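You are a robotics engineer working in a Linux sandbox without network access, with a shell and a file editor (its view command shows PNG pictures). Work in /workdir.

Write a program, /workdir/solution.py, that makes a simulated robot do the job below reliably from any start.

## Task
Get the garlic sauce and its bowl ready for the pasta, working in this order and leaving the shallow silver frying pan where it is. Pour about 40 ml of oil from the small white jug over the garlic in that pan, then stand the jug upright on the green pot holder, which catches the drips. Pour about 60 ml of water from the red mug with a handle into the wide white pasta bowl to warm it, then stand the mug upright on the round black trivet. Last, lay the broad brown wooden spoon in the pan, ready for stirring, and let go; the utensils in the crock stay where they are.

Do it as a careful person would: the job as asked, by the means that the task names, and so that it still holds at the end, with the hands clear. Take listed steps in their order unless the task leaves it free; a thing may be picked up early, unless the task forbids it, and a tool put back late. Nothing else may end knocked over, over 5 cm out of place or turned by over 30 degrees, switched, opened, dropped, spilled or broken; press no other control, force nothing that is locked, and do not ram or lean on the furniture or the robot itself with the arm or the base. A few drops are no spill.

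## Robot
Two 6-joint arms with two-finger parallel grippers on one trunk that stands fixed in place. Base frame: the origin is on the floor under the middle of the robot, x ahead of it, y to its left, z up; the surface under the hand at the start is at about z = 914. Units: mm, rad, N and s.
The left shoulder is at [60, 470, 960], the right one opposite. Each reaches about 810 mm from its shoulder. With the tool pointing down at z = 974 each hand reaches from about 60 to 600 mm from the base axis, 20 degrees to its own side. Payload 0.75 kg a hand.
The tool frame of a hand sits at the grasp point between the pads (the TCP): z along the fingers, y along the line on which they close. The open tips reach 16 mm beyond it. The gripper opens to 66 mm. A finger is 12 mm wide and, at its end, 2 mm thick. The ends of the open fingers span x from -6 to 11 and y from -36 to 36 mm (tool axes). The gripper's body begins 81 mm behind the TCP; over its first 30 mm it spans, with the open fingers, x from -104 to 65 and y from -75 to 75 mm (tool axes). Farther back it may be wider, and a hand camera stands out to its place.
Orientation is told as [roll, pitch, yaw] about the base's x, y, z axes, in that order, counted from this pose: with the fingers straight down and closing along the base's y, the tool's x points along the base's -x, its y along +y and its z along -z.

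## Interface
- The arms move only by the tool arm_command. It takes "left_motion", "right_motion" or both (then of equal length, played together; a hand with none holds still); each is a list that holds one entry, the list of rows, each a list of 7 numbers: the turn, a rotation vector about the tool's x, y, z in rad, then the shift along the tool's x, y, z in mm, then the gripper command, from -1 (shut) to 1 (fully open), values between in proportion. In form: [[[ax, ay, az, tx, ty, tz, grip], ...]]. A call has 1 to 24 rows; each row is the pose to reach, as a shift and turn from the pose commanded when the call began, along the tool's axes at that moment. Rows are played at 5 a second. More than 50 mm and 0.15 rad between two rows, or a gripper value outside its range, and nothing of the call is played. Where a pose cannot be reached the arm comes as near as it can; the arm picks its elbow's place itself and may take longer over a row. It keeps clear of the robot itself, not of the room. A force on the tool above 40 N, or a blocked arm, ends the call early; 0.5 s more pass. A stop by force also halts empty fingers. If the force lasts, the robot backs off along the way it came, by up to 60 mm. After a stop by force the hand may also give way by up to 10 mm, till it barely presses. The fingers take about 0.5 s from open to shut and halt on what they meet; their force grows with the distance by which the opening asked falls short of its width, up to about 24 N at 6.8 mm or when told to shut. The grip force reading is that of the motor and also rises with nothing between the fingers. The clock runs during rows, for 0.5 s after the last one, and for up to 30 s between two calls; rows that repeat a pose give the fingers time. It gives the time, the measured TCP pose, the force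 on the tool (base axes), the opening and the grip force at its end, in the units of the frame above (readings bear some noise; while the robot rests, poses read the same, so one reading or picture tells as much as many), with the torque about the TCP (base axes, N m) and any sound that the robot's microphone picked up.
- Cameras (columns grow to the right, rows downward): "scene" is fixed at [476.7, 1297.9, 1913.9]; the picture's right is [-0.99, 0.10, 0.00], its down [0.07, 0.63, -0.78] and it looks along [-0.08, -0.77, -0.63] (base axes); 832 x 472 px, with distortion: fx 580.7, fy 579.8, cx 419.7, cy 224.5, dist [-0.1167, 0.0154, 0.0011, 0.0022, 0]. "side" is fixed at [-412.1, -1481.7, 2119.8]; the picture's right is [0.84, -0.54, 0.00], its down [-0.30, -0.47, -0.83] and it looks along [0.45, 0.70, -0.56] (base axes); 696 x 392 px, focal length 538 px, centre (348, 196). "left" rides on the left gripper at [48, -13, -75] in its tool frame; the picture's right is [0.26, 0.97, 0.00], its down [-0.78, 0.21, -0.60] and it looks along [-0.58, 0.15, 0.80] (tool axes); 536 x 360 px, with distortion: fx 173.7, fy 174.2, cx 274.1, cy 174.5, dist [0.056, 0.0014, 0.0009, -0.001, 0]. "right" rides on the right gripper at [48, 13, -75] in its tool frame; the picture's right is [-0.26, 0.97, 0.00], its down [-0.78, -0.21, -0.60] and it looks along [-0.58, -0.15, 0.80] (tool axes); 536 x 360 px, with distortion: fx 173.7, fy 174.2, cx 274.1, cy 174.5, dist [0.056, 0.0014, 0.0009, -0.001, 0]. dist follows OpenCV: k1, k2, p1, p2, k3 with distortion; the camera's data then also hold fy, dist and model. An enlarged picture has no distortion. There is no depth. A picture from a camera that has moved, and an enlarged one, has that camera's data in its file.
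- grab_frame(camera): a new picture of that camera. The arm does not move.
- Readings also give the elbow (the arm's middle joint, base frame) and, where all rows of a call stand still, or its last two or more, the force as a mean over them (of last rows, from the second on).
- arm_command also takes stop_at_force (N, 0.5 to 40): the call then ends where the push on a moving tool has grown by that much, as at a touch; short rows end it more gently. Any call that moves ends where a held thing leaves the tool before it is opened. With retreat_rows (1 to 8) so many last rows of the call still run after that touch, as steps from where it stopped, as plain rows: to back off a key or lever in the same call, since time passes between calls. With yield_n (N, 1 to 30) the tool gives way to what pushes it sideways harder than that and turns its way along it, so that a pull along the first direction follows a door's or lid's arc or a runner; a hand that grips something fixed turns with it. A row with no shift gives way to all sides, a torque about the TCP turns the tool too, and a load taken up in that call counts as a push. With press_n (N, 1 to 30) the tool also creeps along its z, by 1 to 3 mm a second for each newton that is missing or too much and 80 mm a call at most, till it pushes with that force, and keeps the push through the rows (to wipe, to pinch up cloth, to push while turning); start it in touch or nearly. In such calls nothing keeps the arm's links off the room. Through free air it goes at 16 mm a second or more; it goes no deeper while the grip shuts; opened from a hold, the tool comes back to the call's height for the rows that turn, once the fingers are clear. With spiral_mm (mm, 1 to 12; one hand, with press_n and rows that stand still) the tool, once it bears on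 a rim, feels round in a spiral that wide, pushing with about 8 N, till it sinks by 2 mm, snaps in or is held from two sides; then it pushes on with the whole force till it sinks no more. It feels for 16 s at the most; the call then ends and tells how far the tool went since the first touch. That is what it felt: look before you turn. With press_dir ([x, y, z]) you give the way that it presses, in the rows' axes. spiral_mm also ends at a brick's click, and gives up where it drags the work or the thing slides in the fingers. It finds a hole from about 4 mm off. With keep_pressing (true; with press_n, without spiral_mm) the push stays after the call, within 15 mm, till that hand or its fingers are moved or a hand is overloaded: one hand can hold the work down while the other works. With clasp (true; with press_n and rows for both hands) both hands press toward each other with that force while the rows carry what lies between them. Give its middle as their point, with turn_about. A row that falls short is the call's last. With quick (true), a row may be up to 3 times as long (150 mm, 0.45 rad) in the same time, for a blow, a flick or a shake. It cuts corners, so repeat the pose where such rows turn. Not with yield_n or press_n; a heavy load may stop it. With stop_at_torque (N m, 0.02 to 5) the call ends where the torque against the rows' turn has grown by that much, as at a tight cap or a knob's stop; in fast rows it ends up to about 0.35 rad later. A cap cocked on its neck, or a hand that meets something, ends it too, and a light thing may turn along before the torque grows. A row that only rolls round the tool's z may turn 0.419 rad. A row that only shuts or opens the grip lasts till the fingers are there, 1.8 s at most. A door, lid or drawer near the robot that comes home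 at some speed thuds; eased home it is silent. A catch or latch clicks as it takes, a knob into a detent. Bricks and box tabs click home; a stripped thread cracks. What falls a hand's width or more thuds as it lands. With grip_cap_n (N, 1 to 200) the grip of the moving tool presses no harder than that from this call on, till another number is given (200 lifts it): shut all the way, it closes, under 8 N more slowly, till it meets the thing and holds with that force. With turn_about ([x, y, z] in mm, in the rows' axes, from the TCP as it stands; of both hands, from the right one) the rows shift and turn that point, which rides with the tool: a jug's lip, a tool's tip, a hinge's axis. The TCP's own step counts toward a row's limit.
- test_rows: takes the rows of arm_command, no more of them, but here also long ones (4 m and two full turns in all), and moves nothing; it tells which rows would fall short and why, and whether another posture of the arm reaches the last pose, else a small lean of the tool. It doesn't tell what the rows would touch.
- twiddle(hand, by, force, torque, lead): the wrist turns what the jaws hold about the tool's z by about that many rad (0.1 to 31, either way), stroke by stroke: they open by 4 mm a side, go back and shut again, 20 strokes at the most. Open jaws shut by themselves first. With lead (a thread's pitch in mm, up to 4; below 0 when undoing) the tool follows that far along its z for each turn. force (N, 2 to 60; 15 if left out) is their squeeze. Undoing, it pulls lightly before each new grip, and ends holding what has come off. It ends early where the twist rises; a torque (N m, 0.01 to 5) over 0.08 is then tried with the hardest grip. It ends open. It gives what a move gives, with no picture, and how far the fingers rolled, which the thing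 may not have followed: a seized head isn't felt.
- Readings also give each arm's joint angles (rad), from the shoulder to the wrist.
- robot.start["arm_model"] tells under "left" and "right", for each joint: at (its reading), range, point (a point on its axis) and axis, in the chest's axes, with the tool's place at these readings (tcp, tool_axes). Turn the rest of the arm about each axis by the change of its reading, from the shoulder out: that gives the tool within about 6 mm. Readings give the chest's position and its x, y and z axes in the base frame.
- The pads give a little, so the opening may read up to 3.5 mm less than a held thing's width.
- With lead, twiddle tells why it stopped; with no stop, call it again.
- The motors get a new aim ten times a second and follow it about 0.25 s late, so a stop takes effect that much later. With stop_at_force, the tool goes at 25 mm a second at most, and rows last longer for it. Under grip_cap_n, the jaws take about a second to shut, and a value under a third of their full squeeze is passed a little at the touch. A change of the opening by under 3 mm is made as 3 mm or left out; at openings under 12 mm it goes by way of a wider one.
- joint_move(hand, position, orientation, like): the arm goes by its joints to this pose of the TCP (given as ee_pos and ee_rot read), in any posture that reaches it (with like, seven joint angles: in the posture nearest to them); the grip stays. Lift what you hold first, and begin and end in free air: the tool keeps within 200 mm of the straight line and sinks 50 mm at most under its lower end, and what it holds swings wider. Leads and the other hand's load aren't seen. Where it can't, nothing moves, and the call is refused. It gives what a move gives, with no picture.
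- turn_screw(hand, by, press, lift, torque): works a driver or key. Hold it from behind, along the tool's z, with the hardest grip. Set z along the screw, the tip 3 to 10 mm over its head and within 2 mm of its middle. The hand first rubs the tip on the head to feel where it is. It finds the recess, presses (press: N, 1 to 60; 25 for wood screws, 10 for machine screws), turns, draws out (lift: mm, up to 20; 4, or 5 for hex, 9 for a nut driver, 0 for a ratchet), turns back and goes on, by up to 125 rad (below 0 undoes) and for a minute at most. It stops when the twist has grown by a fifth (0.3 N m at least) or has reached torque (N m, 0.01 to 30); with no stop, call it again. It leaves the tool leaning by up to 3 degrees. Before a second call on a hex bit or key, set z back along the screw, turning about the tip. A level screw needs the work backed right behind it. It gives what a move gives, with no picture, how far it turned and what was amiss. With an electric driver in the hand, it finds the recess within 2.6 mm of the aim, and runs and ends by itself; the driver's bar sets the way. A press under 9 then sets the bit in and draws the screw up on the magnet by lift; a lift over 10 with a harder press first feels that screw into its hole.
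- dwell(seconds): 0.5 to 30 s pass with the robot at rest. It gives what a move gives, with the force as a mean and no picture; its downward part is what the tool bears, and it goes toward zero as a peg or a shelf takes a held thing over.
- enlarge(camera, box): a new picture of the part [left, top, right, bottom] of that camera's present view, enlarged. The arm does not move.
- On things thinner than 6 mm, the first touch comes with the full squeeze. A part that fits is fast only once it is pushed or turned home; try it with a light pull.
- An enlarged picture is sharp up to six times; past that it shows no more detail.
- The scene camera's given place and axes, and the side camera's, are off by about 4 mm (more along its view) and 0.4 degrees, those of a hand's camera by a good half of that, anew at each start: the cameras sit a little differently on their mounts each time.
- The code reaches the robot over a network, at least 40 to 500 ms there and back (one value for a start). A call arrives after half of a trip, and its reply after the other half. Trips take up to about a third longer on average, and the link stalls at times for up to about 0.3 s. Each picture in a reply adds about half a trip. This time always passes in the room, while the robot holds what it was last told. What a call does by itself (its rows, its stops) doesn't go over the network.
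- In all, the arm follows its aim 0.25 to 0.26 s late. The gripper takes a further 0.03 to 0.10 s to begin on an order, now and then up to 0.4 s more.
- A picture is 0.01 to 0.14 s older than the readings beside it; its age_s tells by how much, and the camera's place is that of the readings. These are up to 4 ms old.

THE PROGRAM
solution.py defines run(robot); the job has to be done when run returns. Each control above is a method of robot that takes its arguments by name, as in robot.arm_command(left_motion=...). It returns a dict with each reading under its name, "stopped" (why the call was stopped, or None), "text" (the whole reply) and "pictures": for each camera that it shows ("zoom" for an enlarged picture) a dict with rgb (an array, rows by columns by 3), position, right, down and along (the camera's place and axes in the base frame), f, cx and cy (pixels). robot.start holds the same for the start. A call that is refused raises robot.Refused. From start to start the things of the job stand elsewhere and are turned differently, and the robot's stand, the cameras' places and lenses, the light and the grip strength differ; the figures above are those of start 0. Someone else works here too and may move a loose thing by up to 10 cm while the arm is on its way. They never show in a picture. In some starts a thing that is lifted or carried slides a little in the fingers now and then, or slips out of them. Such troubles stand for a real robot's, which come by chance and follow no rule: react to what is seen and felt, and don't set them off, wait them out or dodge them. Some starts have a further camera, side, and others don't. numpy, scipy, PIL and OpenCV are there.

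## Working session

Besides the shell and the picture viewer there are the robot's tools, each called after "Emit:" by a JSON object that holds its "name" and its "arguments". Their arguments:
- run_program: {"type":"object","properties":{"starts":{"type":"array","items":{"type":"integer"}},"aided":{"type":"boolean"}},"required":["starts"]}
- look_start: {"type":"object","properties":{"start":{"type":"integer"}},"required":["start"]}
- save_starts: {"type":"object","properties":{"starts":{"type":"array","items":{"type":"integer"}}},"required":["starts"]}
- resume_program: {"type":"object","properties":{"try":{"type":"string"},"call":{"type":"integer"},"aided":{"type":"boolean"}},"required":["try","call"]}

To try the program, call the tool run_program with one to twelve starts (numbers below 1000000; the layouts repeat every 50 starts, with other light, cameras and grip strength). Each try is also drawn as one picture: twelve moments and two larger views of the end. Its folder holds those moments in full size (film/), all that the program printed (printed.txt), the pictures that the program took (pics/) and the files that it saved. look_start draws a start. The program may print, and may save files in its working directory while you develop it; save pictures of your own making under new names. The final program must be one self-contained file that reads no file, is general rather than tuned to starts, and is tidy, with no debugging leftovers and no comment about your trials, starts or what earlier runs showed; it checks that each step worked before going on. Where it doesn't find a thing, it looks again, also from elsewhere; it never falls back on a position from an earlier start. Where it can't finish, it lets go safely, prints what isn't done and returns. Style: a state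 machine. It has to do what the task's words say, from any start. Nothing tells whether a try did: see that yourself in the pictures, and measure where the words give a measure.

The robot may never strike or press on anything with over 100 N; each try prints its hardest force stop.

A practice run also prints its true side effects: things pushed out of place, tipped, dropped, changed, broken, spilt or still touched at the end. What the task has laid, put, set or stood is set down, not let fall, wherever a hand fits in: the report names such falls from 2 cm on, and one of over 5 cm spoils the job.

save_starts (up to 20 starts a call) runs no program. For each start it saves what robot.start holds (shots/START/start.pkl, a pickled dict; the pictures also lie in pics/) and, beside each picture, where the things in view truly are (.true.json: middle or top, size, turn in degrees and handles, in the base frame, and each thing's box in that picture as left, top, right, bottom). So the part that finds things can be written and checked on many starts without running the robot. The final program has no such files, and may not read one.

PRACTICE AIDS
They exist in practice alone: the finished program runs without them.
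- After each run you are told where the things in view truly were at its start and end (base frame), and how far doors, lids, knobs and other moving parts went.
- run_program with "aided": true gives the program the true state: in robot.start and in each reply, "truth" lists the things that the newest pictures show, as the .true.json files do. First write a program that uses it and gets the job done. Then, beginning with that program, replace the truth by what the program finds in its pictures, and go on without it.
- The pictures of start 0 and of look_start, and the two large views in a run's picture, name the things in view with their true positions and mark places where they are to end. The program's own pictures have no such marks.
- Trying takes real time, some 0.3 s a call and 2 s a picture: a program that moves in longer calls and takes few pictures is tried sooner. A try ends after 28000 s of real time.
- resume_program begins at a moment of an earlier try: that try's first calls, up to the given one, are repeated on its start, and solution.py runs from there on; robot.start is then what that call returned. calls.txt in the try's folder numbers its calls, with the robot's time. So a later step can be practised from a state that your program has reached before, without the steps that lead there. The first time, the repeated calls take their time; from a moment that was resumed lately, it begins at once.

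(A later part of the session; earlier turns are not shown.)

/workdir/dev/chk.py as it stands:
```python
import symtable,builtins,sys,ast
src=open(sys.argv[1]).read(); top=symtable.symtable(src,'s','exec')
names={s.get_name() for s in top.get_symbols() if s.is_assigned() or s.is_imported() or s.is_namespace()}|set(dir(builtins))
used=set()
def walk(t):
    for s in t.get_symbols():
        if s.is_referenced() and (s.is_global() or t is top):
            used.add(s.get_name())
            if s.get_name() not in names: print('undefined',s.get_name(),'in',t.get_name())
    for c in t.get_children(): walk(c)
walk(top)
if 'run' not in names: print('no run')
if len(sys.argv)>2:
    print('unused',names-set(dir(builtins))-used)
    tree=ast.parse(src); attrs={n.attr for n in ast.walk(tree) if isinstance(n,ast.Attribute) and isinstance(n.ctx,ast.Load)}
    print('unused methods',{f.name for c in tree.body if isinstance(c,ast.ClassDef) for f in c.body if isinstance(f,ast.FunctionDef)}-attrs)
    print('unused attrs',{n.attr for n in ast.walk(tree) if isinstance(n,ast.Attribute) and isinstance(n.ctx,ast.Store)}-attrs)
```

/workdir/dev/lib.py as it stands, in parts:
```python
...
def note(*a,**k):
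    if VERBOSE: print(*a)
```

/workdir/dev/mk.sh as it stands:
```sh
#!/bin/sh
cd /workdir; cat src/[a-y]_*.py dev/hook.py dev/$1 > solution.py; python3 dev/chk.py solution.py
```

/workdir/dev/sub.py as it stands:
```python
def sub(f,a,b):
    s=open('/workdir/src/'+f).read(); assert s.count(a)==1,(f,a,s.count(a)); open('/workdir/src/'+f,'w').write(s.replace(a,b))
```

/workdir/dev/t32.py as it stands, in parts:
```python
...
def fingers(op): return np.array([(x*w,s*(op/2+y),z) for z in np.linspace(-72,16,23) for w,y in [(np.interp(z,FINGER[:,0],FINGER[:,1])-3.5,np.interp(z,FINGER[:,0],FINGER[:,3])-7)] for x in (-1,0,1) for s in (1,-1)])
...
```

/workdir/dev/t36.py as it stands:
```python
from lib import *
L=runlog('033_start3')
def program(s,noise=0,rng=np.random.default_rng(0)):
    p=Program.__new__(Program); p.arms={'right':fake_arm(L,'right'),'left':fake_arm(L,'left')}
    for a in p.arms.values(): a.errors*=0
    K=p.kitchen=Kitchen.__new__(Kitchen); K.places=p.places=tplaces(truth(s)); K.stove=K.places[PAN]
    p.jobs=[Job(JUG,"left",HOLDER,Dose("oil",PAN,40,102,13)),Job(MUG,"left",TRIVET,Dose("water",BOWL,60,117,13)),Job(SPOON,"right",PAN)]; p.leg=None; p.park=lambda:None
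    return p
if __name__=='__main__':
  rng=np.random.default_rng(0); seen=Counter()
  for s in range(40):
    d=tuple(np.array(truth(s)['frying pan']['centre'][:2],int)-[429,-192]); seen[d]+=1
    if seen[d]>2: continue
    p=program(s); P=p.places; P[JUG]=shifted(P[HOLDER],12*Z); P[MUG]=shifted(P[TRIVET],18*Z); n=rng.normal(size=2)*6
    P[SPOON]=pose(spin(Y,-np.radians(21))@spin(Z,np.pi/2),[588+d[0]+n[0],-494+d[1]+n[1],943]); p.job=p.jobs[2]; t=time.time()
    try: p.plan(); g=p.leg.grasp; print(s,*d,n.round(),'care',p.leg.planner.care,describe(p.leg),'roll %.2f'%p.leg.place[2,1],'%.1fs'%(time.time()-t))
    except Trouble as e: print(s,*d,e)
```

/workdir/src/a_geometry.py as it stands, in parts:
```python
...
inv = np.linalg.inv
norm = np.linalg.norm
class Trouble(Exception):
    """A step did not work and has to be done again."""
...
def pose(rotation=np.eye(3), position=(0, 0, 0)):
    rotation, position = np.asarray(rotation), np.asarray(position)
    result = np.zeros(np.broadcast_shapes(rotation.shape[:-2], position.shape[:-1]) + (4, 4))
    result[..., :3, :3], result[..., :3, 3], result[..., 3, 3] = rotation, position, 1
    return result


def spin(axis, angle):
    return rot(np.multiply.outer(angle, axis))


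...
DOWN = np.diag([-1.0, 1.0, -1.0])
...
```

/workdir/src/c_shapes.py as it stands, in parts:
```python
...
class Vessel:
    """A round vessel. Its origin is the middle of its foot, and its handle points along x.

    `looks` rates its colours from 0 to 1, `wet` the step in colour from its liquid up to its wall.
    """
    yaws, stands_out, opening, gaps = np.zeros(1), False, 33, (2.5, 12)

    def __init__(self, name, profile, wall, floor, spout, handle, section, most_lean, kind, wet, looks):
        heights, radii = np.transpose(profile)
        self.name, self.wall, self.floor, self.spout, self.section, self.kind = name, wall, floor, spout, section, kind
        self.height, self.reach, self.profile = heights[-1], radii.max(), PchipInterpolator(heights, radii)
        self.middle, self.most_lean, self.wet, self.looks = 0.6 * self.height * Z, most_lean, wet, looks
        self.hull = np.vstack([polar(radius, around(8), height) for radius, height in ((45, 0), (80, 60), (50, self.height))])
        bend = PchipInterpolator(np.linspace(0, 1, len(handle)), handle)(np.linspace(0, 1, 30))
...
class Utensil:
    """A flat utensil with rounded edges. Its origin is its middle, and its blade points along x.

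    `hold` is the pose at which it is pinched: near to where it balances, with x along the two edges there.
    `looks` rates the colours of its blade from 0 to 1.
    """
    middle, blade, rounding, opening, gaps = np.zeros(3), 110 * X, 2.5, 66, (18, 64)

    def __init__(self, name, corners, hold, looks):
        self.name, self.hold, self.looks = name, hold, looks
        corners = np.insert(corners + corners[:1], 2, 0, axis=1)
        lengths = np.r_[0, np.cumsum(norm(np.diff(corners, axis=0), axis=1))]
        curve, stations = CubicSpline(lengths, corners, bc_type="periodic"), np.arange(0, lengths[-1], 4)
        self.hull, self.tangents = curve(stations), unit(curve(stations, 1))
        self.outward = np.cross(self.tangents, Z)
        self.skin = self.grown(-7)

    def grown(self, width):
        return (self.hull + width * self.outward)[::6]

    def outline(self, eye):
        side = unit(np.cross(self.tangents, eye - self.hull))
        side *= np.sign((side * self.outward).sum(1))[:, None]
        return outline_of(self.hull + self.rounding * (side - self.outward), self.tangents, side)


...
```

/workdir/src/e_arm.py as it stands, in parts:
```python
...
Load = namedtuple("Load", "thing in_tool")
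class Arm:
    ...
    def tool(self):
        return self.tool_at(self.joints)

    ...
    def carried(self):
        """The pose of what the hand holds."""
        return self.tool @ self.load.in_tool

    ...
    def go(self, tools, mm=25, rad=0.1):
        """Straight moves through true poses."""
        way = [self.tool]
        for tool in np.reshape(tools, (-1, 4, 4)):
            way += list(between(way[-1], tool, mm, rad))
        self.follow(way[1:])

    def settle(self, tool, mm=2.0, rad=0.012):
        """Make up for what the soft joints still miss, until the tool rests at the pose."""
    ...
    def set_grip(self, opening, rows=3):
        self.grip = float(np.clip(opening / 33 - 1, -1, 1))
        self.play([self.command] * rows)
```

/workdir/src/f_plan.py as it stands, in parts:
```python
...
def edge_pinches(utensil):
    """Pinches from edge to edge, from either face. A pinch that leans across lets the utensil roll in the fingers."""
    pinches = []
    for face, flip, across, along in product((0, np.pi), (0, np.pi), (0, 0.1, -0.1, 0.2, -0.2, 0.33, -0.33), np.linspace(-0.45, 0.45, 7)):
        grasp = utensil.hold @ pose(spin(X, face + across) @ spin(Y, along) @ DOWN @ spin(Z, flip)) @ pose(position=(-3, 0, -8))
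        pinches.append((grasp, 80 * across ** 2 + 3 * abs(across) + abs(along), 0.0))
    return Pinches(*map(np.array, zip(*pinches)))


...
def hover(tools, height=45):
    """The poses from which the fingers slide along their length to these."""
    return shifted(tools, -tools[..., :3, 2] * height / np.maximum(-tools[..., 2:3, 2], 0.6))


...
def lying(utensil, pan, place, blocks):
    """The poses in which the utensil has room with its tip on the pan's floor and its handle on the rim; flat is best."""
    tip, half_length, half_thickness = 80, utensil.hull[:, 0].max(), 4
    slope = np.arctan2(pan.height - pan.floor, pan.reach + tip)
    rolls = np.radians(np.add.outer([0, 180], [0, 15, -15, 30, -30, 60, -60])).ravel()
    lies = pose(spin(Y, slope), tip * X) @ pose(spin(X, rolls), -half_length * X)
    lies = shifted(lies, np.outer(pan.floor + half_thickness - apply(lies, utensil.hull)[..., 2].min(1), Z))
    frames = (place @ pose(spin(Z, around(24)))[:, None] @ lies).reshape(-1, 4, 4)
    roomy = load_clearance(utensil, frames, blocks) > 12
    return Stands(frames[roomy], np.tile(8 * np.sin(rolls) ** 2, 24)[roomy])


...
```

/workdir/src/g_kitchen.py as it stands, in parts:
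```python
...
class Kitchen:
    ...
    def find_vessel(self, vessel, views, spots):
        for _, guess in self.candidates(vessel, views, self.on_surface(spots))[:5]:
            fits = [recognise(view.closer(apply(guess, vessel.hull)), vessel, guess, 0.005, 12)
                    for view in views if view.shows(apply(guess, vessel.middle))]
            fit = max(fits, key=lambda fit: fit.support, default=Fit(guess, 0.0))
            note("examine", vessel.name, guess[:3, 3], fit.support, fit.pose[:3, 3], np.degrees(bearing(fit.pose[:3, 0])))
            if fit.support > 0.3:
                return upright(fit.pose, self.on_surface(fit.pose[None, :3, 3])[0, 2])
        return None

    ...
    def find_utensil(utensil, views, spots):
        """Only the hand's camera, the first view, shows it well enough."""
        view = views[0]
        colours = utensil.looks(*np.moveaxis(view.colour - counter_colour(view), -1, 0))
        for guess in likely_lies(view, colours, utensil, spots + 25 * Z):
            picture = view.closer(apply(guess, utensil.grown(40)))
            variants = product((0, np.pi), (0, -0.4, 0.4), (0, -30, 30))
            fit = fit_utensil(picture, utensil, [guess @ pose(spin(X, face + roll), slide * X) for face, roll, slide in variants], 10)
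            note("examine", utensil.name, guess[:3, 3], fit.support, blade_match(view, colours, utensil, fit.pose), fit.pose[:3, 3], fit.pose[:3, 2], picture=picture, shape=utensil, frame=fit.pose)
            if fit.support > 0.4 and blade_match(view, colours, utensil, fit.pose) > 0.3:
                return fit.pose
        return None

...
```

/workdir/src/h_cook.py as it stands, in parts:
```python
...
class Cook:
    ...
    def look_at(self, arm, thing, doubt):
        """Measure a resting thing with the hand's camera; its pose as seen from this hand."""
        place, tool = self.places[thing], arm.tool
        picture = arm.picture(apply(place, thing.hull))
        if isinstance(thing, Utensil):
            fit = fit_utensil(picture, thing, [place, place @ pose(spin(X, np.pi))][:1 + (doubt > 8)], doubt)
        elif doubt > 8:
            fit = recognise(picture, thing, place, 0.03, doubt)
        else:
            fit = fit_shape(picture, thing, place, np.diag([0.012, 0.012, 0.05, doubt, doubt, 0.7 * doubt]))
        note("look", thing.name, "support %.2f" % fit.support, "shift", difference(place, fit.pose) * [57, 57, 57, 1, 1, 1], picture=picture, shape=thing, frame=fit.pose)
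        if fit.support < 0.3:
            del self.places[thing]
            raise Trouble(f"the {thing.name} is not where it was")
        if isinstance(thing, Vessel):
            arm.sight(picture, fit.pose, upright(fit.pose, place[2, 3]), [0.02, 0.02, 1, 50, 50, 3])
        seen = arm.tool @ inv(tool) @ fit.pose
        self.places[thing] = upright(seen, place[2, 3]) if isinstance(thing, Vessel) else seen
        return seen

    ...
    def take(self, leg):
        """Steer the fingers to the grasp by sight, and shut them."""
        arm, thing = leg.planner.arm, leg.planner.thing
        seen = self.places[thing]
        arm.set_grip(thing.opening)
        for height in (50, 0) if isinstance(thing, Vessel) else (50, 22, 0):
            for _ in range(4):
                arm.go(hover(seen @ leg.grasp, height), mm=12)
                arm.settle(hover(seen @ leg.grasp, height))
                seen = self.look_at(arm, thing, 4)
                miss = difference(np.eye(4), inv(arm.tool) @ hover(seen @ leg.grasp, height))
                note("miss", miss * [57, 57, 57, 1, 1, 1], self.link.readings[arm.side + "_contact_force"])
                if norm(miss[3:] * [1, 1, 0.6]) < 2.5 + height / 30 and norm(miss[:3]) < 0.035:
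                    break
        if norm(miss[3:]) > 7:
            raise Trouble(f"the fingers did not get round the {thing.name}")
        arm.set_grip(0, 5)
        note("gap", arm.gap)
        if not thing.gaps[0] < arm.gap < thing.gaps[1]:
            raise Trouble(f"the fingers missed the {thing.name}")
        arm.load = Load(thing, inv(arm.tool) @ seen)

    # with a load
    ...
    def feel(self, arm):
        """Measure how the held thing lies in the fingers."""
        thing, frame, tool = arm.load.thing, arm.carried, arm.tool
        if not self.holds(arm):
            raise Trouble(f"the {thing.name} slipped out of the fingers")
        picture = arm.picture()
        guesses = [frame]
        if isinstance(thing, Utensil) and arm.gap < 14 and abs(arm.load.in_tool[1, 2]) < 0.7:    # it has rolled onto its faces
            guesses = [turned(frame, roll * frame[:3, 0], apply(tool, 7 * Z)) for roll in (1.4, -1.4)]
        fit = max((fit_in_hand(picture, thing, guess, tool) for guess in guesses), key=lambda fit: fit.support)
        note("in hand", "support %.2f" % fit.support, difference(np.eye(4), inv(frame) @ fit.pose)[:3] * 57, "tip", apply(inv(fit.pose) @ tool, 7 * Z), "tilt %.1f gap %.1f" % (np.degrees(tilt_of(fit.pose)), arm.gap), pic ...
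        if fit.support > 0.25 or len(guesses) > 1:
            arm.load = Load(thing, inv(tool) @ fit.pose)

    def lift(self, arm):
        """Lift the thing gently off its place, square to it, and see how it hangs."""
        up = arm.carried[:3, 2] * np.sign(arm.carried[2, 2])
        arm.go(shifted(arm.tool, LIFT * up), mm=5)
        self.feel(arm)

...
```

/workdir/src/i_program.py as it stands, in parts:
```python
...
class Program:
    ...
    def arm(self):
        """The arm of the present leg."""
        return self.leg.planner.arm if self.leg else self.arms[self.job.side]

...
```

View /workdir/viz/a.png

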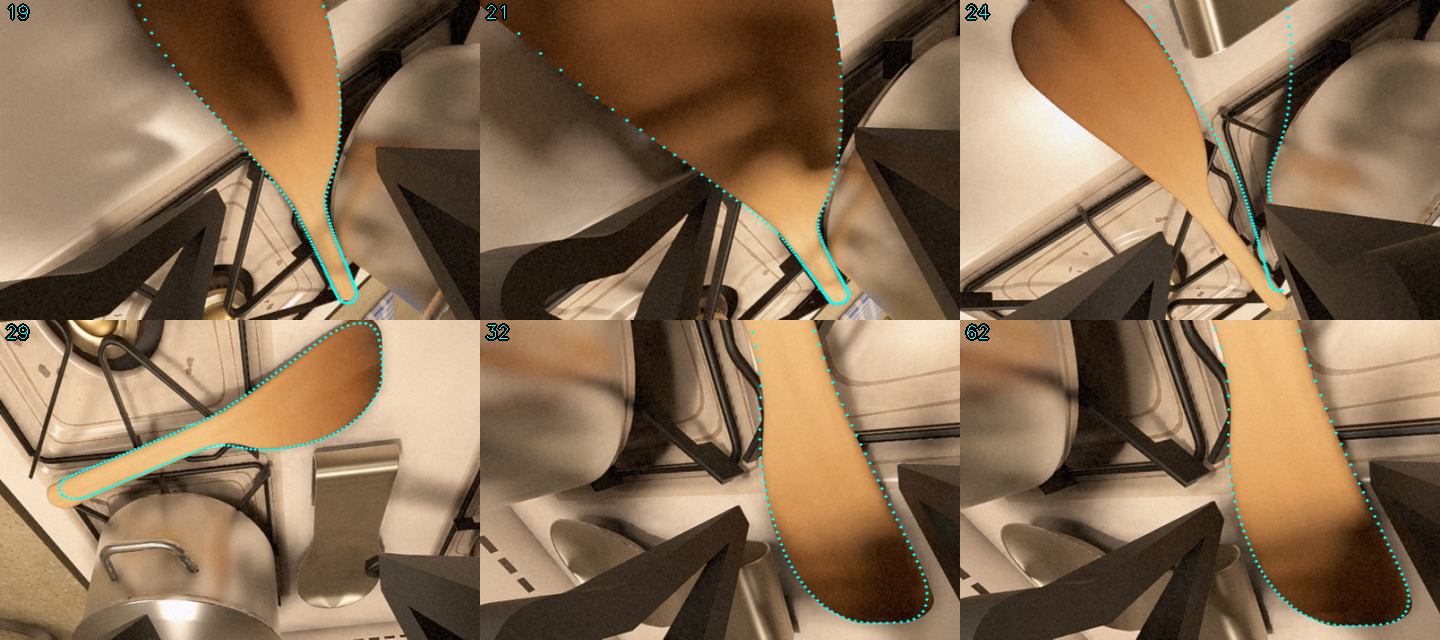

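```bash
cd /workdir/dev; export OMP_NUM_THREADS=1; python3 - <<'E'
from sub import sub
sub('f_plan.py','''        grasp = utensil.hold @ pose(spin(X, face + across) @ spin(Y, along) @ DOWN @ spin(Z, flip)) @ pose(position=(-3, 0, -8))
        pinches.append((grasp, 80 * across ** 2 + 3 * abs(across) + abs(along), 0.0))
''','''        grasp = utensil.hold @ pose(spin(X, face + across) @ spin(Y, along) @ DOWN @ spin(Z, flip))
        pinches.append((grasp @ pose(position=(-3, 0, 27 * abs(across) - 7)), 150 * across ** 2 + 3 * abs(across) + abs(along), 0.0))
''')
sub('f_plan.py',"[0, 15, -15, 30, -30, 60, -60]","[0, 15, -15, 30, -30, 50, -50, 70, -70]")
sub('c_shapes.py',"66, (18, 64)","66, (3, 64)")
sub('h_cook.py','''                arm.go(hover(seen @ leg.grasp, height), mm=12)
                arm.settle(hover(seen @ leg.grasp, height))
''','''                aim = hover(seen @ leg.grasp, height)
                arm.go(aim, mm=12)
                arm.settle(aim if height else hover(aim, max((arm.tool - aim)[2, 3], 0)))    # the tips may stand on something
''')
sub('h_cook.py','''                if norm(miss[3:] * [1, 1, 0.6]) < 2.5 + height / 30 and norm(miss[:3]) < 0.035:
                    break
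        if norm(miss[3:]) > 7:
            raise Trouble(f"the fingers did not get round the {thing.name}")
        arm.set_grip(0, 5)
        note("gap", arm.gap)
        if not thing.gaps[0] < arm.gap < thing.gaps[1]:
            raise Trouble(f"the fingers missed the {thing.name}")
        arm.load = Load(thing, inv(arm.tool) @ seen)
''','''                distance = norm(miss[3:] * [1, 1, 0.5])
                if distance < 2.5 + height / 30 and norm(miss[:3]) < 0.035:
                    break
        if distance > 6:
            raise Trouble(f"the fingers did not get round the {thing.name}")
        arm.set_grip(0, 5)
        note("gap", arm.gap)
        arm.load = Load(thing, inv(arm.tool) @ seen)
        if not thing.gaps[0] < arm.gap < thing.gaps[1] or self.feel(arm) < 0.25:
            arm.load = None
            del self.places[thing]
            raise Trouble(f"the fingers missed the {thing.name}")
''')
sub('h_cook.py','''        """Measure how the held thing lies in the fingers."""''','''        """Measure how the held thing lies in the fingers; how well the picture bears that out, from 0 to 1."""''')
sub('h_cook.py','''            arm.load = Load(thing, inv(tool) @ fit.pose)
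''','''            arm.load = Load(thing, inv(tool) @ fit.pose)
        return fit.support
''')
sub('h_cook.py',"        if fit.support < 0.3:\n            del","        if fit.support < thing.least_support:\n            del")
sub('c_shapes.py',"    yaws, stands_out, opening, gaps = np.zeros(1), False, 33, (2.5, 12)","    yaws, stands_out, opening, gaps, least_support = np.zeros(1), False, 33, (2.5, 12), 0.3")
sub('c_shapes.py',"    middle, blade, rounding, opening, gaps = np.zeros(3), 110 * X, 2.5, 66, (3, 64)","    middle, blade, rounding, opening, gaps, least_support = np.zeros(3), 110 * X, 2.5, 66, (3, 64), 0.37")
sub('g_kitchen.py',"fit.support > 0.3:","fit.support > vessel.least_support:")
sub('g_kitchen.py',"fit.support > 0.4 and","fit.support > utensil.least_support and")
sub('h_cook.py','''        up = arm.carried[:3, 2] * np.sign(arm.carried[2, 2])
''','''        up = arm.carried[:3, 2] * np.sign(arm.carried[2, 2]) if abs(arm.carried[2, 2]) > 0.8 else -arm.tool[:3, 2]
''')
E
python3 t36.py; ./mk.sh e16.py
```

```text
0 -50 -50 [ 1. -1.] care 0.5 right axis [-0.3  -0.07 -0.95] cam 43 place [ 445.18 -220.84  970.1 ] yaw 105 roll 0.00 2.9s
1 -50 0 [4. 1.] care 0 right axis [-0.3  -0.07 -0.95] cam 43 place [ 445.18 -170.84  975.37] yaw 105 roll -0.26 4.3s
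2 150 -50 [-3.  2.] care 0 right axis [-0.03 -0.32 -0.95] cam 107 place [ 645.18 -220.84  975.37] yaw 105 roll -0.26 3.5s
3 0 0 [8. 6.] care -0.5 right axis [-0.3  -0.07 -0.95] cam 43 place [ 512.12 -163.82  975.37] yaw 120 roll -0.26 5.4s
4 0 50 [-4. -8.] care 0.5 right axis [-0.3  -0.07 -0.95] cam 126 place [512.12   7.82 983.67] yaw -120 roll 0.49 3.0s
5 0 0 [-4.  0.] care 0.5 right axis [-0.3  -0.07 -0.95] cam 126 place [ 512.12 -163.82  975.37] yaw 120 roll -0.26 2.6s
8 0 50 [-14.  -1.] care 1 right axis [-0.29  0.02 -0.96] cam 127 place [ 512.12 -113.82  982.07] yaw 120 roll -0.49 1.9s
9 -50 50 [-7. -4.] care 1 right axis [-0.3  -0.07 -0.95] cam 126 place [408.82  14.84 975.48] yaw -75 roll 0.26 1.9s
10 -50 0 [-3. -2.] care 0.5 right axis [-0.3  -0.07 -0.95] cam 126 place [408.82 -35.16 970.1 ] yaw -75 roll 0.00 2.9s
12 50 50 [2. 6.] care 0 right axis [-0.3  -0.07 -0.95] cam 126 place [ 562.12 -113.82  982.07] yaw 120 roll -0.49 4.8s
16 -50 -50 [-1.  8.] care 0 right axis [-0.3  -0.07 -0.95] cam 126 place [ 462.12 -213.82  970.1 ] yaw 120 roll 0.00 4.5s
21 50 50 [-4.  2.] care 0.5 right axis [-0.3  -0.07 -0.95] cam 126 place [ 562.12 -113.82  982.07] yaw 120 roll -0.49 2.4s
24 50 -150 [5. 1.] care -0.5 right axis [-0.3  -0.07 -0.95] cam 126 place [ 562.12 -313.82  970.1 ] yaw 120 roll 0.00 6.1s
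25 0 -100 [-4. -6.] care 0.5 right axis [-0.3  -0.07 -0.95] cam 126 place [ 512.12 -263.82  970.1 ] yaw 120 roll 0.00 3.1s
30 100 -100 [-3.  1.] care 0.5 right axis [-0.3  -0.07 -0.95] cam 126 place [ 612.12 -263.82  975.37] yaw 120 roll -0.26 2.4s
31 -50 50 [-6. -1.] care 1 right axis [-0.3  -0.07 -0.95] cam 126 place [408.82  14.84 975.48] yaw -75 roll 0.26 2.1s
39 50 0 [-1.  3.] care 0.5 right axis [-0.3  -0.07 -0.95] cam 126 place [562.12 -42.18 983.67] yaw -120 roll 0.49 2.3s
```

Emit:
{"name": "run_program", "arguments": {"starts": [3,8,0], "aided": true}}

```text
start 3: the program ran to its end; ended at 113 s after 70 calls; force stops 0; side effects: none; picture: runs/038_start3/film.png
truly, at the start (base frame, mm): milk jug middle [357.0, 157.0, 964.0], turned -165.0 degrees; frying pan middle [429.0, -192.0, 978.0], turned -118.0 degrees; pot holder middle [410.0, 330.0, 920.0], turned -90.0 degrees; mug middle [535.0, 180.0, 961.0], turned -178.0 degrees; pasta bowl middle [408.0, 608.0, 936.0], turned -95.0 degrees; trivet middle [610.0, 330.0, 923.0], turned -90.0 degrees; wooden spoon middle [588.0, -494.0, 943.0], turned -90.0 degrees; burner grate middle [472.0, -538.0, 922.0], turned -90.0 degrees; front right burner knob middle [303.0, -519.0, 838.0], turned to 0.0 degrees (shut 0.0, open 165.0); back right burner knob middle [303.0, -619.0, 838.0], turned to 0.0 degrees (shut 0.0, open 165.0); oven knob middle [303.0, -317.0, 838.0], turned to 0.0 degrees (shut 0.0, open 265.0); stock pot lid middle [699.0, -538.0, 1094.0], turned 0.0 degrees; back left burner knob middle [303.0, -15.0, 838.0], turned to 0.0 degrees (shut 0.0, open 165.0); stock pot middle [699.0, -538.0, 1003.0], turned 0.0 degrees
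truly, at the end (base frame, mm): milk jug middle [357.0, 157.0, 964.0], turned -165.0 degrees; frying pan middle [429.0, -192.0, 978.0], turned -118.0 degrees; pot holder middle [410.0, 330.0, 920.0], turned -90.0 degrees; mug middle [535.0, 180.0, 961.0], turned -178.0 degrees; pasta bowl middle [408.0, 608.0, 936.0], turned -95.0 degrees; trivet middle [610.0, 330.0, 923.0], turned -90.0 degrees; wooden spoon middle [513.0, -167.0, 972.0], turned -60.0 degrees
truly, parts that move: front right burner knob turns from 0 (shut) to 165 (open) degrees: 0 at the start, 0 to 0 on the way, 0 at the end; back right burner knob turns from 0 (shut) to 165 (open) degrees: 0 at the start, 0 to 0 on the way, 0 at the end; oven knob turns from 0 (shut) to 265 (open) degrees: 0 at the start, 0 to 0 on the way, 0 at the end; back left burner knob turns from 0 (shut) to 165 (open) degrees: 0 at the start, 0 to 0 on the way, 0 at the end; front left burner knob turns from 0 (shut) to 165 (open) degrees: 0 at the start, 0 to 0 on the way, 0 at the end

start 8: the program ran to its end; ended at 132 s after 70 calls; force stops 0; side effects: none; picture: runs/038_start8/film.png
truly, at the start (base frame, mm): milk jug middle [357.0, 199.0, 964.0], turned 0.0 degrees; frying pan middle [429.0, -142.0, 978.0], turned -118.0 degrees; pot holder middle [390.0, 384.0, 920.0], turned 88.0 degrees; mug middle [564.0, 188.0, 961.0], turned 171.0 degrees; pasta bowl middle [433.0, 637.0, 936.0], turned 12.0 degrees; trivet middle [610.0, 380.0, 923.0], turned -90.0 degrees; wooden spoon middle [588.0, -444.0, 943.0], turned -90.0 degrees; burner grate middle [472.0, -488.0, 922.0], turned -90.0 degrees; front right burner knob middle [303.0, -469.0, 838.0], turned to 0.0 degrees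 (shut 0.0, open 165.0); back right burner knob middle [303.0, -569.0, 838.0], turned to 0.0 degrees (shut 0.0, open 165.0); oven knob middle [303.0, -267.0, 838.0], turned to 0.0 degrees (shut 0.0, open 265.0); back left burner knob middle [303.0, 35.0, 838.0], turned to 0.0 degrees (shut 0.0, open 165.0); stock pot lid middle [699.0, -488.0, 1094.0], turned 0.0 degrees; burner grate middle [472.0, -50.0, 922.0], turned -90.0 degrees; stock pot middle [699.0, -488.0, 1003.0], turned 0.0 degrees; front left burner knob middle [303.0, -65.0, 838.0], turned to 0.0 degrees (shut 0.0, open 165.0)
truly, at the end (base frame, mm): milk jug middle [357.0, 199.0, 964.0], turned 0.0 degrees; frying pan middle [429.0, -142.0, 978.0], turned -118.0 degrees; pot holder middle [390.0, 384.0, 920.0], turned 88.0 degrees; mug middle [564.0, 188.0, 961.0], turned 171.0 degrees; pasta bowl middle [433.0, 637.0, 936.0], turned 12.0 degrees; trivet middle [610.0, 380.0, 923.0], turned -90.0 degrees; wooden spoon middle [532.0, -106.0, 973.0], turned -56.0 degrees; back right burner knob middle [303.0, -569.0, 838.0], turned to 0.0 degrees (shut 0.0, open 165.0)
truly, parts that move: front right burner knob turns from 0 (shut) to 165 (open) degrees: 0 at the start, 0 to 0 on the way, 0 at the end; back right burner knob turns from 0 (shut) to 165 (open) degrees: 0 at the start, 0 to 0 on the way, 0 at the end; oven knob turns from 0 (shut) to 265 (open) degrees: 0 at the start, 0 to 0 on the way, 0 at the end; back left burner knob turns from 0 (shut) to 165 (open) degrees: 0 at the start, 0 to 0 on the way, 0 at the end; front left burner knob turns from 0 (shut) to 165 (open) degrees: 0 at the start, 0 to 0 on the way, 0 at the end

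start 0: the program ran to its end; ended at 117 s after 68 calls; force stops 0; side effects: none; picture: runs/038_start0/film.png
truly, at the start (base frame, mm): milk jug middle [311.0, 117.0, 964.0], turned -176.0 degrees; frying pan middle [379.0, -242.0, 978.0], turned -118.0 degrees; pot holder middle [335.0, 278.0, 920.0], turned -86.0 degrees; mug middle [509.0, 79.0, 961.0], turned -1.0 degrees; pasta bowl middle [392.0, 549.0, 936.0], turned 175.0 degrees; trivet middle [548.0, 265.0, 923.0], turned 88.0 degrees; wooden spoon middle [538.0, -544.0, 943.0], turned -90.0 degrees; burner grate middle [422.0, -588.0, 922.0], turned -90.0 degrees; front right burner knob middle [253.0, -569.0, 838.0], turned to 0.0 degrees (shut 0.0, open 165.0); oven knob middle [253.0, -367.0, 838.0], turned to 0.0 degrees (shut 0.0, open 265.0); stock pot lid middle [649.0, -588.0, 1094.0], turned 0.0 degrees; back right burner knob middle [253.0, -669.0, 838.0], turned to 0.0 degrees (shut 0.0, open 165.0); stock pot middle [649.0, -588.0, 1003.0], turned 0.0 degrees; burner grate middle [422.0, -150.0, 922.0], turned -90.0 degrees; spoon rest middle [661.0, -398.0, 930.0], turned -1.0 degrees; burner grate middle [646.0, -588.0, 922.0], turned 90.0 degrees
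truly, at the end (base frame, mm): milk jug middle [311.0, 117.0, 964.0], turned -176.0 degrees; frying pan middle [379.0, -242.0, 978.0], turned -118.0 degrees; pot holder middle [335.0, 278.0, 920.0], turned -86.0 degrees; mug middle [509.0, 79.0, 961.0], turned -1.0 degrees; pasta bowl middle [392.0, 549.0, 936.0], turned 175.0 degrees; trivet middle [548.0, 265.0, 923.0], turned 88.0 degrees; wooden spoon middle [448.0, -218.0, 971.0], turned -75.0 degrees; back right burner knob middle [253.0, -669.0, 838.0], turned to 0.0 degrees (shut 0.0, open 165.0); front right burner knob middle [253.0, -569.0, 838.0], turned to 0.0 degrees (shut 0.0, open 165.0); burner grate middle [424.0, -589.0, 922.0], turned -91.0 degrees
truly, parts that move: front right burner knob turns from 0 (shut) to 165 (open) degrees: 0 at the start, 0 to 0 on the way, 0 at the end; oven knob turns from 0 (shut) to 265 (open) degrees: 0 at the start, 0 to 0 on the way, 0 at the end; back right burner knob turns from 0 (shut) to 165 (open) degrees: 0 at the start, 0 to 0 on the way, 0 at the end; back left burner knob turns from 0 (shut) to 165 (open) degrees: 0 at the start, 0 to 0 on the way, 0 at the end; front left burner knob turns from 0 (shut) to 165 (open) degrees: 0 at the start, 0 to 0 on the way, 0 at the end; hood light knob turns from 0 (shut) to 90 (open) degrees: 90 at the start, 90 to 90 on the way, 90 at the end
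```

```bash
cd /workdir/dev; cat > nn.sh <<'E'
#!/bin/sh
# condensed notes of a run
for d in /workdir/runs/$1*; do echo "== $d"; grep -v -e ' dish ' -e 'examine [jm]' -e 'plan .* inf None' -e ' gauge ' -e ' lie ' -e 'moved?' -e fingertips $d/notes.txt | cut -c1-4,10-${2:-150} | awk '/^ *[0-9]+ (miss|lower)/{m=$0;next} /look [a-z]+ support/{l=$0;if(!t)print;next} /STATE TAKE/{t=1;next} /STATE (PLAN|APPROACH|SURVEY|CALIB|CARRY|PLACE|POUR|GAUGE)/{next} {if(m&&!/look/){if(t)print l; print m};m="";t=0;print}' ; done
E
./nn.sh 038 120 | head -70
```

```text
== /workdir/runs/038_start0
 19 examine spoon [ 536. -554.  939.] 0.585 0.938 [ 530.54 -548.02  943.38] [-0.17 -0.02  0.99] #17
 19 plan 0.5 0 19.152 right axis [-0.32 -0.28 -0.9 ] cam 124 place [ 461.52 -212.94  970.1 ] yaw 120 
 19 plan 0 0 18.776 right axis [-0.32 -0.28 -0.9 ] cam 124 place [ 426.4  -222.35  970.1 ] yaw 90 
 19 plan -0.5 0 3.573 right axis [-0.3  -0.07 -0.95] cam 125 place [ 461.52 -212.94  970.1 ] yaw 120 
 20 look spoon support 0.61 shift [-1.57 -3.79  0.08  7.04  0.65 -5.88] #18
 27 look spoon support 0.50 shift [-0.04 -0.56  0.45  0.39  0.9   0.31] #21
 27 miss [-0.72  0.02  0.07  0.19 -0.84 -0.52] [2.7, 2.5, 12.3] 
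 28 gap 53.1 
 28 in hand support 0.47 [-0.51 -0.11 -0.64] tip [57.12 -7.23 -3.73] tilt 15.7 gap 53.1 #22
 29 in hand support 0.45 [-0.54 -0.46 -0.21] tip [57.17 -7.28 -3.78] tilt 16.6 gap 53.1 #23
 29 plan 1 0 0.536 right axis [-0.31 -0.05 -0.95] cam 125 place [ 444.58 -219.95  975.37] yaw 105 
 31 in hand support 0.47 [-0.66 -0.05  0.28] tip [57.21 -7.48 -3.83] tilt 17.8 gap 53.1 #24
 33 laid [-0.55 -0.14 -1.57] 53.1 
 35 look spoon support 0.53 shift [-4.02  1.44 -0.56  0.42  0.38  2.66] #28
== /workdir/runs/038_start3
 19 examine spoon [ 584. -500.  939.] 0.603 0.924 [ 582.36 -494.85  940.32] [-0.38  0.03  0.92] #17
 19 plan 1 0 9.251 right axis [-0.16 -0.18 -0.97] cam 33 place [ 507.61 -170.55  975.37] yaw 120 
 19 plan 0.5 0 8.677 right axis [-0.16 -0.18 -0.97] cam 33 place [ 490.67 -177.56  975.37] yaw 105 
 20 look spoon support 0.63 shift [ 0.03  0.41 -0.16  1.02  0.24  2.3 ] #18
 28 look spoon support 0.59 shift [ 0.1   0.28 -0.08  0.25 -0.01  0.37] #22
 28 miss [-0.53 -0.19 -0.1   0.81  0.97  0.75] [-19.0, -2.0, 2.3] 
 29 gap 55.0 
 29 in hand support 0.58 [-0.01  0.43  0.3 ] tip [64.41 -9.73 -6.53] tilt 20.3 gap 55.0 #23
 30 in hand support 0.50 [ 0.57 -0.38 -0.25] tip [64.27 -9.72 -6.28] tilt 19.6 gap 55.0 #24
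 30 plan 1 0 1.285 right axis [-0.17 -0.2  -0.97] cam 34 place [ 507.61 -170.55  975.37] yaw 120 
 32 in hand support 0.54 [ 0.56 -0.28 -0.01] tip [64.16 -9.69 -6.29] tilt 17.1 gap 55.0 #25
 34 laid [-0.18  1.07  0.67] 54.6 
 36 look spoon support 0.63 shift [-3.7   2.49 -0.22  4.23 -0.54  2.55] #29
== /workdir/runs/038_start8
 19 examine spoon [ 578.24 -445.85  939.  ] 0.6 0.987 [ 575.53 -442.59  941.15] [-0.35  0.02  0.94] #17
 19 plan 1 0 4.569 right axis [-0.29  0.02 -0.96] cam 126 place [ 514.32 -112.02  982.07] yaw 120 
 20 look spoon support 0.62 shift [ 0.76 -0.71  1.26  1.91  2.37 -1.92] #18
 29 look spoon support 0.43 shift [0.06 0.19 0.12 0.16 0.88 0.44] #21
 29 miss [-0.13 -0.07 -0.17  0.39 -0.19  0.11] [-1.2, -1.1, -9.4] 
 30 gap 55.6 
 30 in hand support 0.41 [ 0.11 -0.02 -0.34] tip [58.46 -7.07  2.03] tilt 20.1 gap 55.6 #22
 31 in hand support 0.39 [-0.51 -0.06 -0.08] tip [58.63 -7.61  2.38] tilt 20.5 gap 55.6 #23
 31 plan 1 0 2.931 right axis [-0.3   0.03 -0.95] cam 127 place [ 514.32 -112.02  982.07] yaw 120 
 33 in hand support 0.55 [-1.48 -1.5  -2.27] tip [58.73 -7.56  3.02] tilt 31.6 gap 53.1 #24
 35 laid [-0.77  1.83 -2.98] 50.3 
 37 look spoon support 0.62 shift [-4.82 -0.5   3.12  4.14  7.71  3.07] #28
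```

```bash
cd /workdir; cp -r src src_038; cat dev/none.py; dev/mk.sh none.py
```

```text
(no output)
```

Emit:
{"name": "run_program", "arguments": {"starts": [3], "aided": true}}

```text
start 3: the program ran to its end; ended at 412 s after 263 calls; force stops 1, the hardest at 40 N; side effects: none; picture: runs/039_start3/film.png
truly, at the start (base frame, mm): milk jug middle [357.0, 157.0, 964.0], turned -165.0 degrees; frying pan middle [429.0, -192.0, 978.0], turned -118.0 degrees; pot holder middle [410.0, 330.0, 920.0], turned -90.0 degrees; mug middle [535.0, 180.0, 961.0], turned -178.0 degrees; pasta bowl middle [408.0, 608.0, 936.0], turned -95.0 degrees; trivet middle [610.0, 330.0, 923.0], turned -90.0 degrees; wooden spoon middle [588.0, -494.0, 943.0], turned -90.0 degrees; burner grate middle [472.0, -538.0, 922.0], turned -90.0 degrees; front right burner knob middle [303.0, -519.0, 838.0], turned to 0.0 degrees (shut 0.0, open 165.0); back right burner knob middle [303.0, -619.0, 838.0], turned to 0.0 degrees (shut 0.0, open 165.0); oven knob middle [303.0, -317.0, 838.0], turned to 0.0 degrees (shut 0.0, open 265.0); stock pot lid middle [699.0, -538.0, 1094.0], turned 0.0 degrees; back left burner knob middle [303.0, -15.0, 838.0], turned to 0.0 degrees (shut 0.0, open 165.0); stock pot middle [699.0, -538.0, 1003.0], turned 0.0 degrees
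truly, at the end (base frame, mm): milk jug middle [414.0, 327.0, 975.0], turned 15.0 degrees; frying pan middle [429.0, -192.0, 978.0], turned -118.0 degrees; pot holder middle [410.0, 330.0, 920.0], turned -90.0 degrees; mug middle [317.0, 147.0, 961.0], turned -160.0 degrees; pasta bowl middle [408.0, 608.0, 936.0], turned -94.0 degrees; trivet middle [610.0, 330.0, 923.0], turned -90.0 degrees; wooden spoon middle [588.0, -494.0, 943.0], turned -90.0 degrees
truly, parts that move: front right burner knob turns from 0 (shut) to 165 (open) degrees: 0 at the start, 0 to 0 on the way, 0 at the end; back right burner knob turns from 0 (shut) to 165 (open) degrees: 0 at the start, 0 to 0 on the way, 0 at the end; oven knob turns from 0 (shut) to 265 (open) degrees: 0 at the start, 0 to 0 on the way, 0 at the end; back left burner knob turns from 0 (shut) to 165 (open) degrees: 0 at the start, 0 to 0 on the way, 0 at the end; front left burner knob turns from 0 (shut) to 165 (open) degrees: 0 at the start, 0 to 0 on the way, 0 at the end
GAUGE: the left arm stopped in row 3 (left hand): the force on the tool passed its limit at 40 N (the readings are from after the stop); the commanded pose is now the measured one
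CARRY: no way was found for the mug
CARRY: no way was found for the mug
CARRY: no way was found for the mug
CARRY: no way was found for the mug
CARRY: no way was found for the mug
CARRY: no way was found for the mug
CARRY: no way was found for the mug
CARRY: no way was found for the mug
CARRY: no way was found for the mug
CARRY: no way was found for the mug
Not done: the mug is not known to rest on the trivet.
Not done: the spoon is not known to rest on the pan.
```

```bash
cd /workdir/dev; cat ../runs/039*/printed.txt | tail -5; ./nn.sh 039 150 | head -80
```

```text
CARRY: no way was found for the mug
CARRY: no way was found for the mug
CARRY: no way was found for the mug
Not done: the mug is not known to rest on the trivet.
Not done: the spoon is not known to rest on the pan.
== /workdir/runs/039_start3
 17 plan 1 0 7.982  left az  -54 lean 0.17 sight 2.8 lip -154 head  156 spot [435. -49. 997.] rise 50 pull 210 place [395. 328. 926.] 
 17 plan 0.5 0 7.35  left az  -54 lean 0.17 sight 2.8 lip -154 head  168 spot [435. -49. 997.] rise 20 pull 210 place [395. 328. 926.] 
 19 look jug support 0.53 shift [-0.05 -0.06  0.52  3.88  5.16  4.7 ] #16
 22 look jug support 0.48 shift [ 0.06 -0.   -0.09  0.09  0.26  0.06] #18
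 22 miss [-0.15 -0.16  0.2  -0.06  0.19  3.05] [13.3, -14.6, 4.1] 
 23 gap 4.6 
 23 in hand support 0.46 [-0.21 -0.16  1.27] tip [ 14.72 -22.73  80.1 ] tilt 0.3 gap 4.6 #19
 24 in hand support 0.46 [-0.61 -0.24  0.3 ] tip [ 14.55 -22.77  79.62] tilt 1.0 gap 4.6 #20
 24 plan 0.5 0 6.993  left az  -55 lean 0.16 sight 2.9 lip -153 head  168 spot [435. -49. 997.] rise 20 pull 210 place [395. 328. 926.] 
 24 plan 0 0 6.543  left az  -55 lean 0.16 sight 2.9 lip -153 head  168 spot [435. -49. 997.] rise 20 pull 210 place [395. 328. 926.] 
 27 in hand support 0.39 [-0.17  0.12 -0.1 ] tip [ 14.52 -22.54  79.79] tilt 0.1 gap 4.6 #21
 28 in hand support 0.37 [-0.3  -0.31  0.03] tip [ 14.59 -22.49  79.92] tilt 17.6 gap 4.6 #25
 29 in hand support 0.34 [0.65 0.57 0.03] tip [ 14.38 -22.63  79.71] tilt 33.3 gap 4.6 #27
 30 in hand support 0.37 [-0.36  0.02  0.51] tip [ 14.28 -22.49  79.83] tilt 50.8 gap 4.6 #29
 30 DOSE [91.  90.5 89.5] 0.0 13 
 31 in hand support 0.37 [0.34 0.39 0.01] tip [ 14.28 -22.44  79.96] tilt 57.4 gap 4.6 #34
 32 in hand support 0.36 [-0.15  0.02 -0.36] tip [ 14.4  -22.5   79.64] tilt 72.8 gap 4.6 #35
 33 in hand support 0.34 [-0.11 -0.31  0.13] tip [ 14.54 -22.52  80.07] tilt 75.5 gap 4.6 #36
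 34 PEAK 75.885 75.517 
 35 in hand support 0.37 [0.17 0.16 0.26] tip [ 14.09 -22.55  79.88] tilt 57.5 gap 4.6 #37
 36 STATE RECOVER jug 
 36 in hand support 0.38 [-0.25 -0.02  0.22] tip [ 14.1  -22.45  79.71] tilt 53.0 gap 4.6 #38
 37 in hand support 0.40 [-0.07 -0.11 -0.44] tip [ 14.41 -22.68  79.79] tilt 2.1 gap 4.6 #39
 37 plan 0.5 0 7.024  left az  -56 lean 0.15 sight 2.9 lip -153 head  168 spot [435. -49. 997.] rise 20 pull 210 place [395. 328. 926.] 
 37 plan 0 0 6.574  left az  -56 lean 0.15 sight 2.9 lip -153 head  168 spot [435. -49. 997.] rise 20 pull 210 place [395. 328. 926.] 
 37 plan -0.5 0 6.221  left az  -56 lean 0.15 sight 2.9 lip -153 head  168 spot [435. -49. 997.] rise 20 pull 210 place [395. 328. 926.] 
 38 in hand support 0.39 [-0.14 -0.11  0.16] tip [ 14.3  -22.67  79.78] tilt 2.1 gap 4.6 #40
 39 in hand support 0.35 [-0.2  -0.35 -0.03] tip [ 14.38 -22.6   80.08] tilt 19.3 gap 4.6 #44
 40 in hand support 0.29 [ 0.77  0.89 -0.15] tip [ 14.15 -22.88  79.27] tilt 34.6 gap 4.6 #46
 41 in hand support 0.37 [-0.46 -0.26  0.79] tip [ 14.06 -22.6   79.95] tilt 53.2 gap 4.6 #48
 41 DOSE [61.5 53.5 54. ] 35.5 9.5 
 42 in hand support 0.33 [ 0.22  0.21 -0.08] tip [ 14.09 -22.64  80.04] tilt 59.1 gap 4.6 #53
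 43 in hand support 0.35 [ 0.06 -0.41 -0.44] tip [ 14.35 -22.59  80.74] tilt 76.3 gap 4.6 #54
 44 in hand support 0.38 [ 0.11 -0.08  0.07] tip [ 14.36 -22.51  80.85] tilt 78.2 gap 4.6 #55
 45 PEAK 77.143 78.062 
 46 in hand support 0.35 [-0.03  0.05  0.53] tip [ 13.78 -22.66  80.43] tilt 59.5 gap 4.6 #56
 47 in hand support 0.36 [-0.17  0.35  0.26] tip [ 13.82 -22.7   79.95] tilt 52.6 gap 4.6 #57
 48 in hand support 0.31 [ 0.25  0.13 -0.29] tip [ 13.79 -22.81  79.64] tilt 35.2 gap 4.6 #59
 49 in hand support 0.35 [-0.59 -0.7  -0.03] tip [ 14.09 -22.77  80.13] tilt 19.7 gap 4.6 #61
 49 DOSE [52.5 48.  45. ] 42.5 7.0 
 50 in hand support 0.39 [-0.11  0.34 -0.12] tip [ 14.07 -22.83  79.79] tilt 1.7 gap 4.6 #63
 50 plan 1 0 0.0  left az  -57 lean 0.15 sight 2.3 place [395. 328. 926.] 
 52 in hand support 0.47 [ 0.03 -0.44  0.05] tip [ 14.11 -22.95  80.13] tilt 2.2 gap 4.6 #64
 59 lower 8 [ 5.12 -2.25 -1.09] [4.5, -2.5, 6.1] 
 60 in hand support 0.48 [0.66 0.7  0.  ] tip [ 14.03 -23.04  79.85] tilt 1.2 gap 4.6 #68
 62 look jug support 0.51 shift [-0.26 -0.46  0.19  0.3   0.58 -0.59] #69
 64 plan 1 0 1.88  left az  -83 lean 0.45 sight 0.0 lip -180 head  -48 spot [419. 590. 978.] rise 20 pull   0 place [610. 330. 932.] 
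 66 look mug support 0.45 shift [ 0.38 -0.11  0.86  7.29  4.06  2.15] #72
 72 look mug support 0.47 shift [ 0.34 -0.37  0.2  -0.15  0.69 -0.29] #74
 72 miss [ 0.61 -0.06  0.09 -1.28 -0.71  1.39] [10.4, -7.2, -2.7] 
 73 gap 5.0 
 73 in hand support 0.50 [ 0.49  1.61 13.36] tip [  2.56 -36.99  81.2 ] tilt 2.0 gap 5.0 #75
 74 in hand support 0.48 [ 0.55 -0.43 -0.09] tip [  2.59 -37.35  82.06] tilt 1.4 gap 5.0 #76
 74 plan 1 1 6.75  left az  -82 lean 0.43 sight 0.0 place [339. 155. 914.] 
 76 in hand support 0.48 [-0.09  0.31 -0.39] tip [  2.55 -37.22  81.82] tilt 0.1 gap 5.0 #77
 82 lower 5 [ 0.69 -0.95  0.5 ] [-3.1, -0.7, 14.5] 
 83 in hand support 0.50 [-0.32  0.03 -0.03] tip [  2.54 -36.98  81.13] tilt 0.6 gap 5.0 #81
 85 look mug support 0.45 shift [ 0.61 -0.47  0.38 -1.01  1.23  2.51] #82
 89 plan 1 0 1.818  left az  -68 lean 0.45 sight 0.0 lip -180 head  -48 spot [419. 590. 978.] rise 20 pull   0 place [610. 330. 932.] 
 93 look mug support 0.46 shift [-0.15 -0.2   0.24  0.82 -0.37  0.74] #85
 96 look mug support 0.45 shift [-0.08 -0.19 -0.67  0.43 -0.21  0.59] #87
 96 miss [ 0.13  0.09  0.78  0.57 -0.22  2.43] [1.5, -4.9, 6.2] 
 97 gap 6.2 
 97 in hand support 0.56 [ 1.21  1.98 13.87] tip [ 12.19 -35.39  80.29] tilt 2.5 gap 6.2 #88
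 98 in hand support 0.51 [-3.31  0.97  0.2 ] tip [ 11.93 -35.39  80.25] tilt 3.0 gap 6.1 #89
 98 plan 1 0 2.295  left az  -67 lean 0.39 sight 0.0 lip -180 head -180 spot [386. 605. 978.] rise 20 pull   0 place [610. 330. 932.] 
101 in hand support 0.44 [0.11 0.2  0.29] tip [ 12.46 -35.75  81.39] tilt 0.3 gap 6.1 #90
102 in hand support 0.44 [ 0.11  0.48 -0.52] tip [ 12.98 -35.75  82.14] tilt 16.8 gap 6.1 #94
103 in hand support 0.50 [ 0.91  0.73 -0.06] tip [ 13.21 -35.81  82.7 ] tilt 32.7 gap 6.1 #96
104 in hand support 0.42 [0.47 0.2  0.23] tip [ 13.31 -35.9   83.04] tilt 50.1 gap 6.1 #98
104 DOSE [99.  99.  96.5] 0.0 13 
105 in hand support 0.43 [ 0.23  0.45 -0.01] tip [ 13.48 -35.99  83.51] tilt 57.1 gap 6.1 #103
106 in hand support 0.41 [-0.42 -0.69  0.52] tip [ 12.96 -35.94  82.71] tilt 73.8 gap 5.9 #104
107 in hand support 0.44 [-0.11 -0.    0.16] tip [ 12.9  -35.94  82.52] tilt 75.3 gap 5.9 #105
108 PEAK 76.232 75.258 
109 in hand support 0.45 [ 0.48  0.56 -0.31] tip [ 13.26 -35.91  82.67] tilt 57.1 gap 5.9 #106
110 in hand support 0.43 [ 0.26  0.19 -0.3 ] tip [ 13.58 -35.89  83.18] tilt 50.7 gap 5.9 #107
111 in hand support 0.52 [ 0.15  0.82 -0.25] tip [ 13.75 -35.78  83.6 ] tilt 33.5 gap 5.9 #109
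112 in hand support 0.48 [-0.19  0.5  -0.23] tip [ 14.16 -35.93  84.67] tilt 16.9 gap 5.9 #111
```

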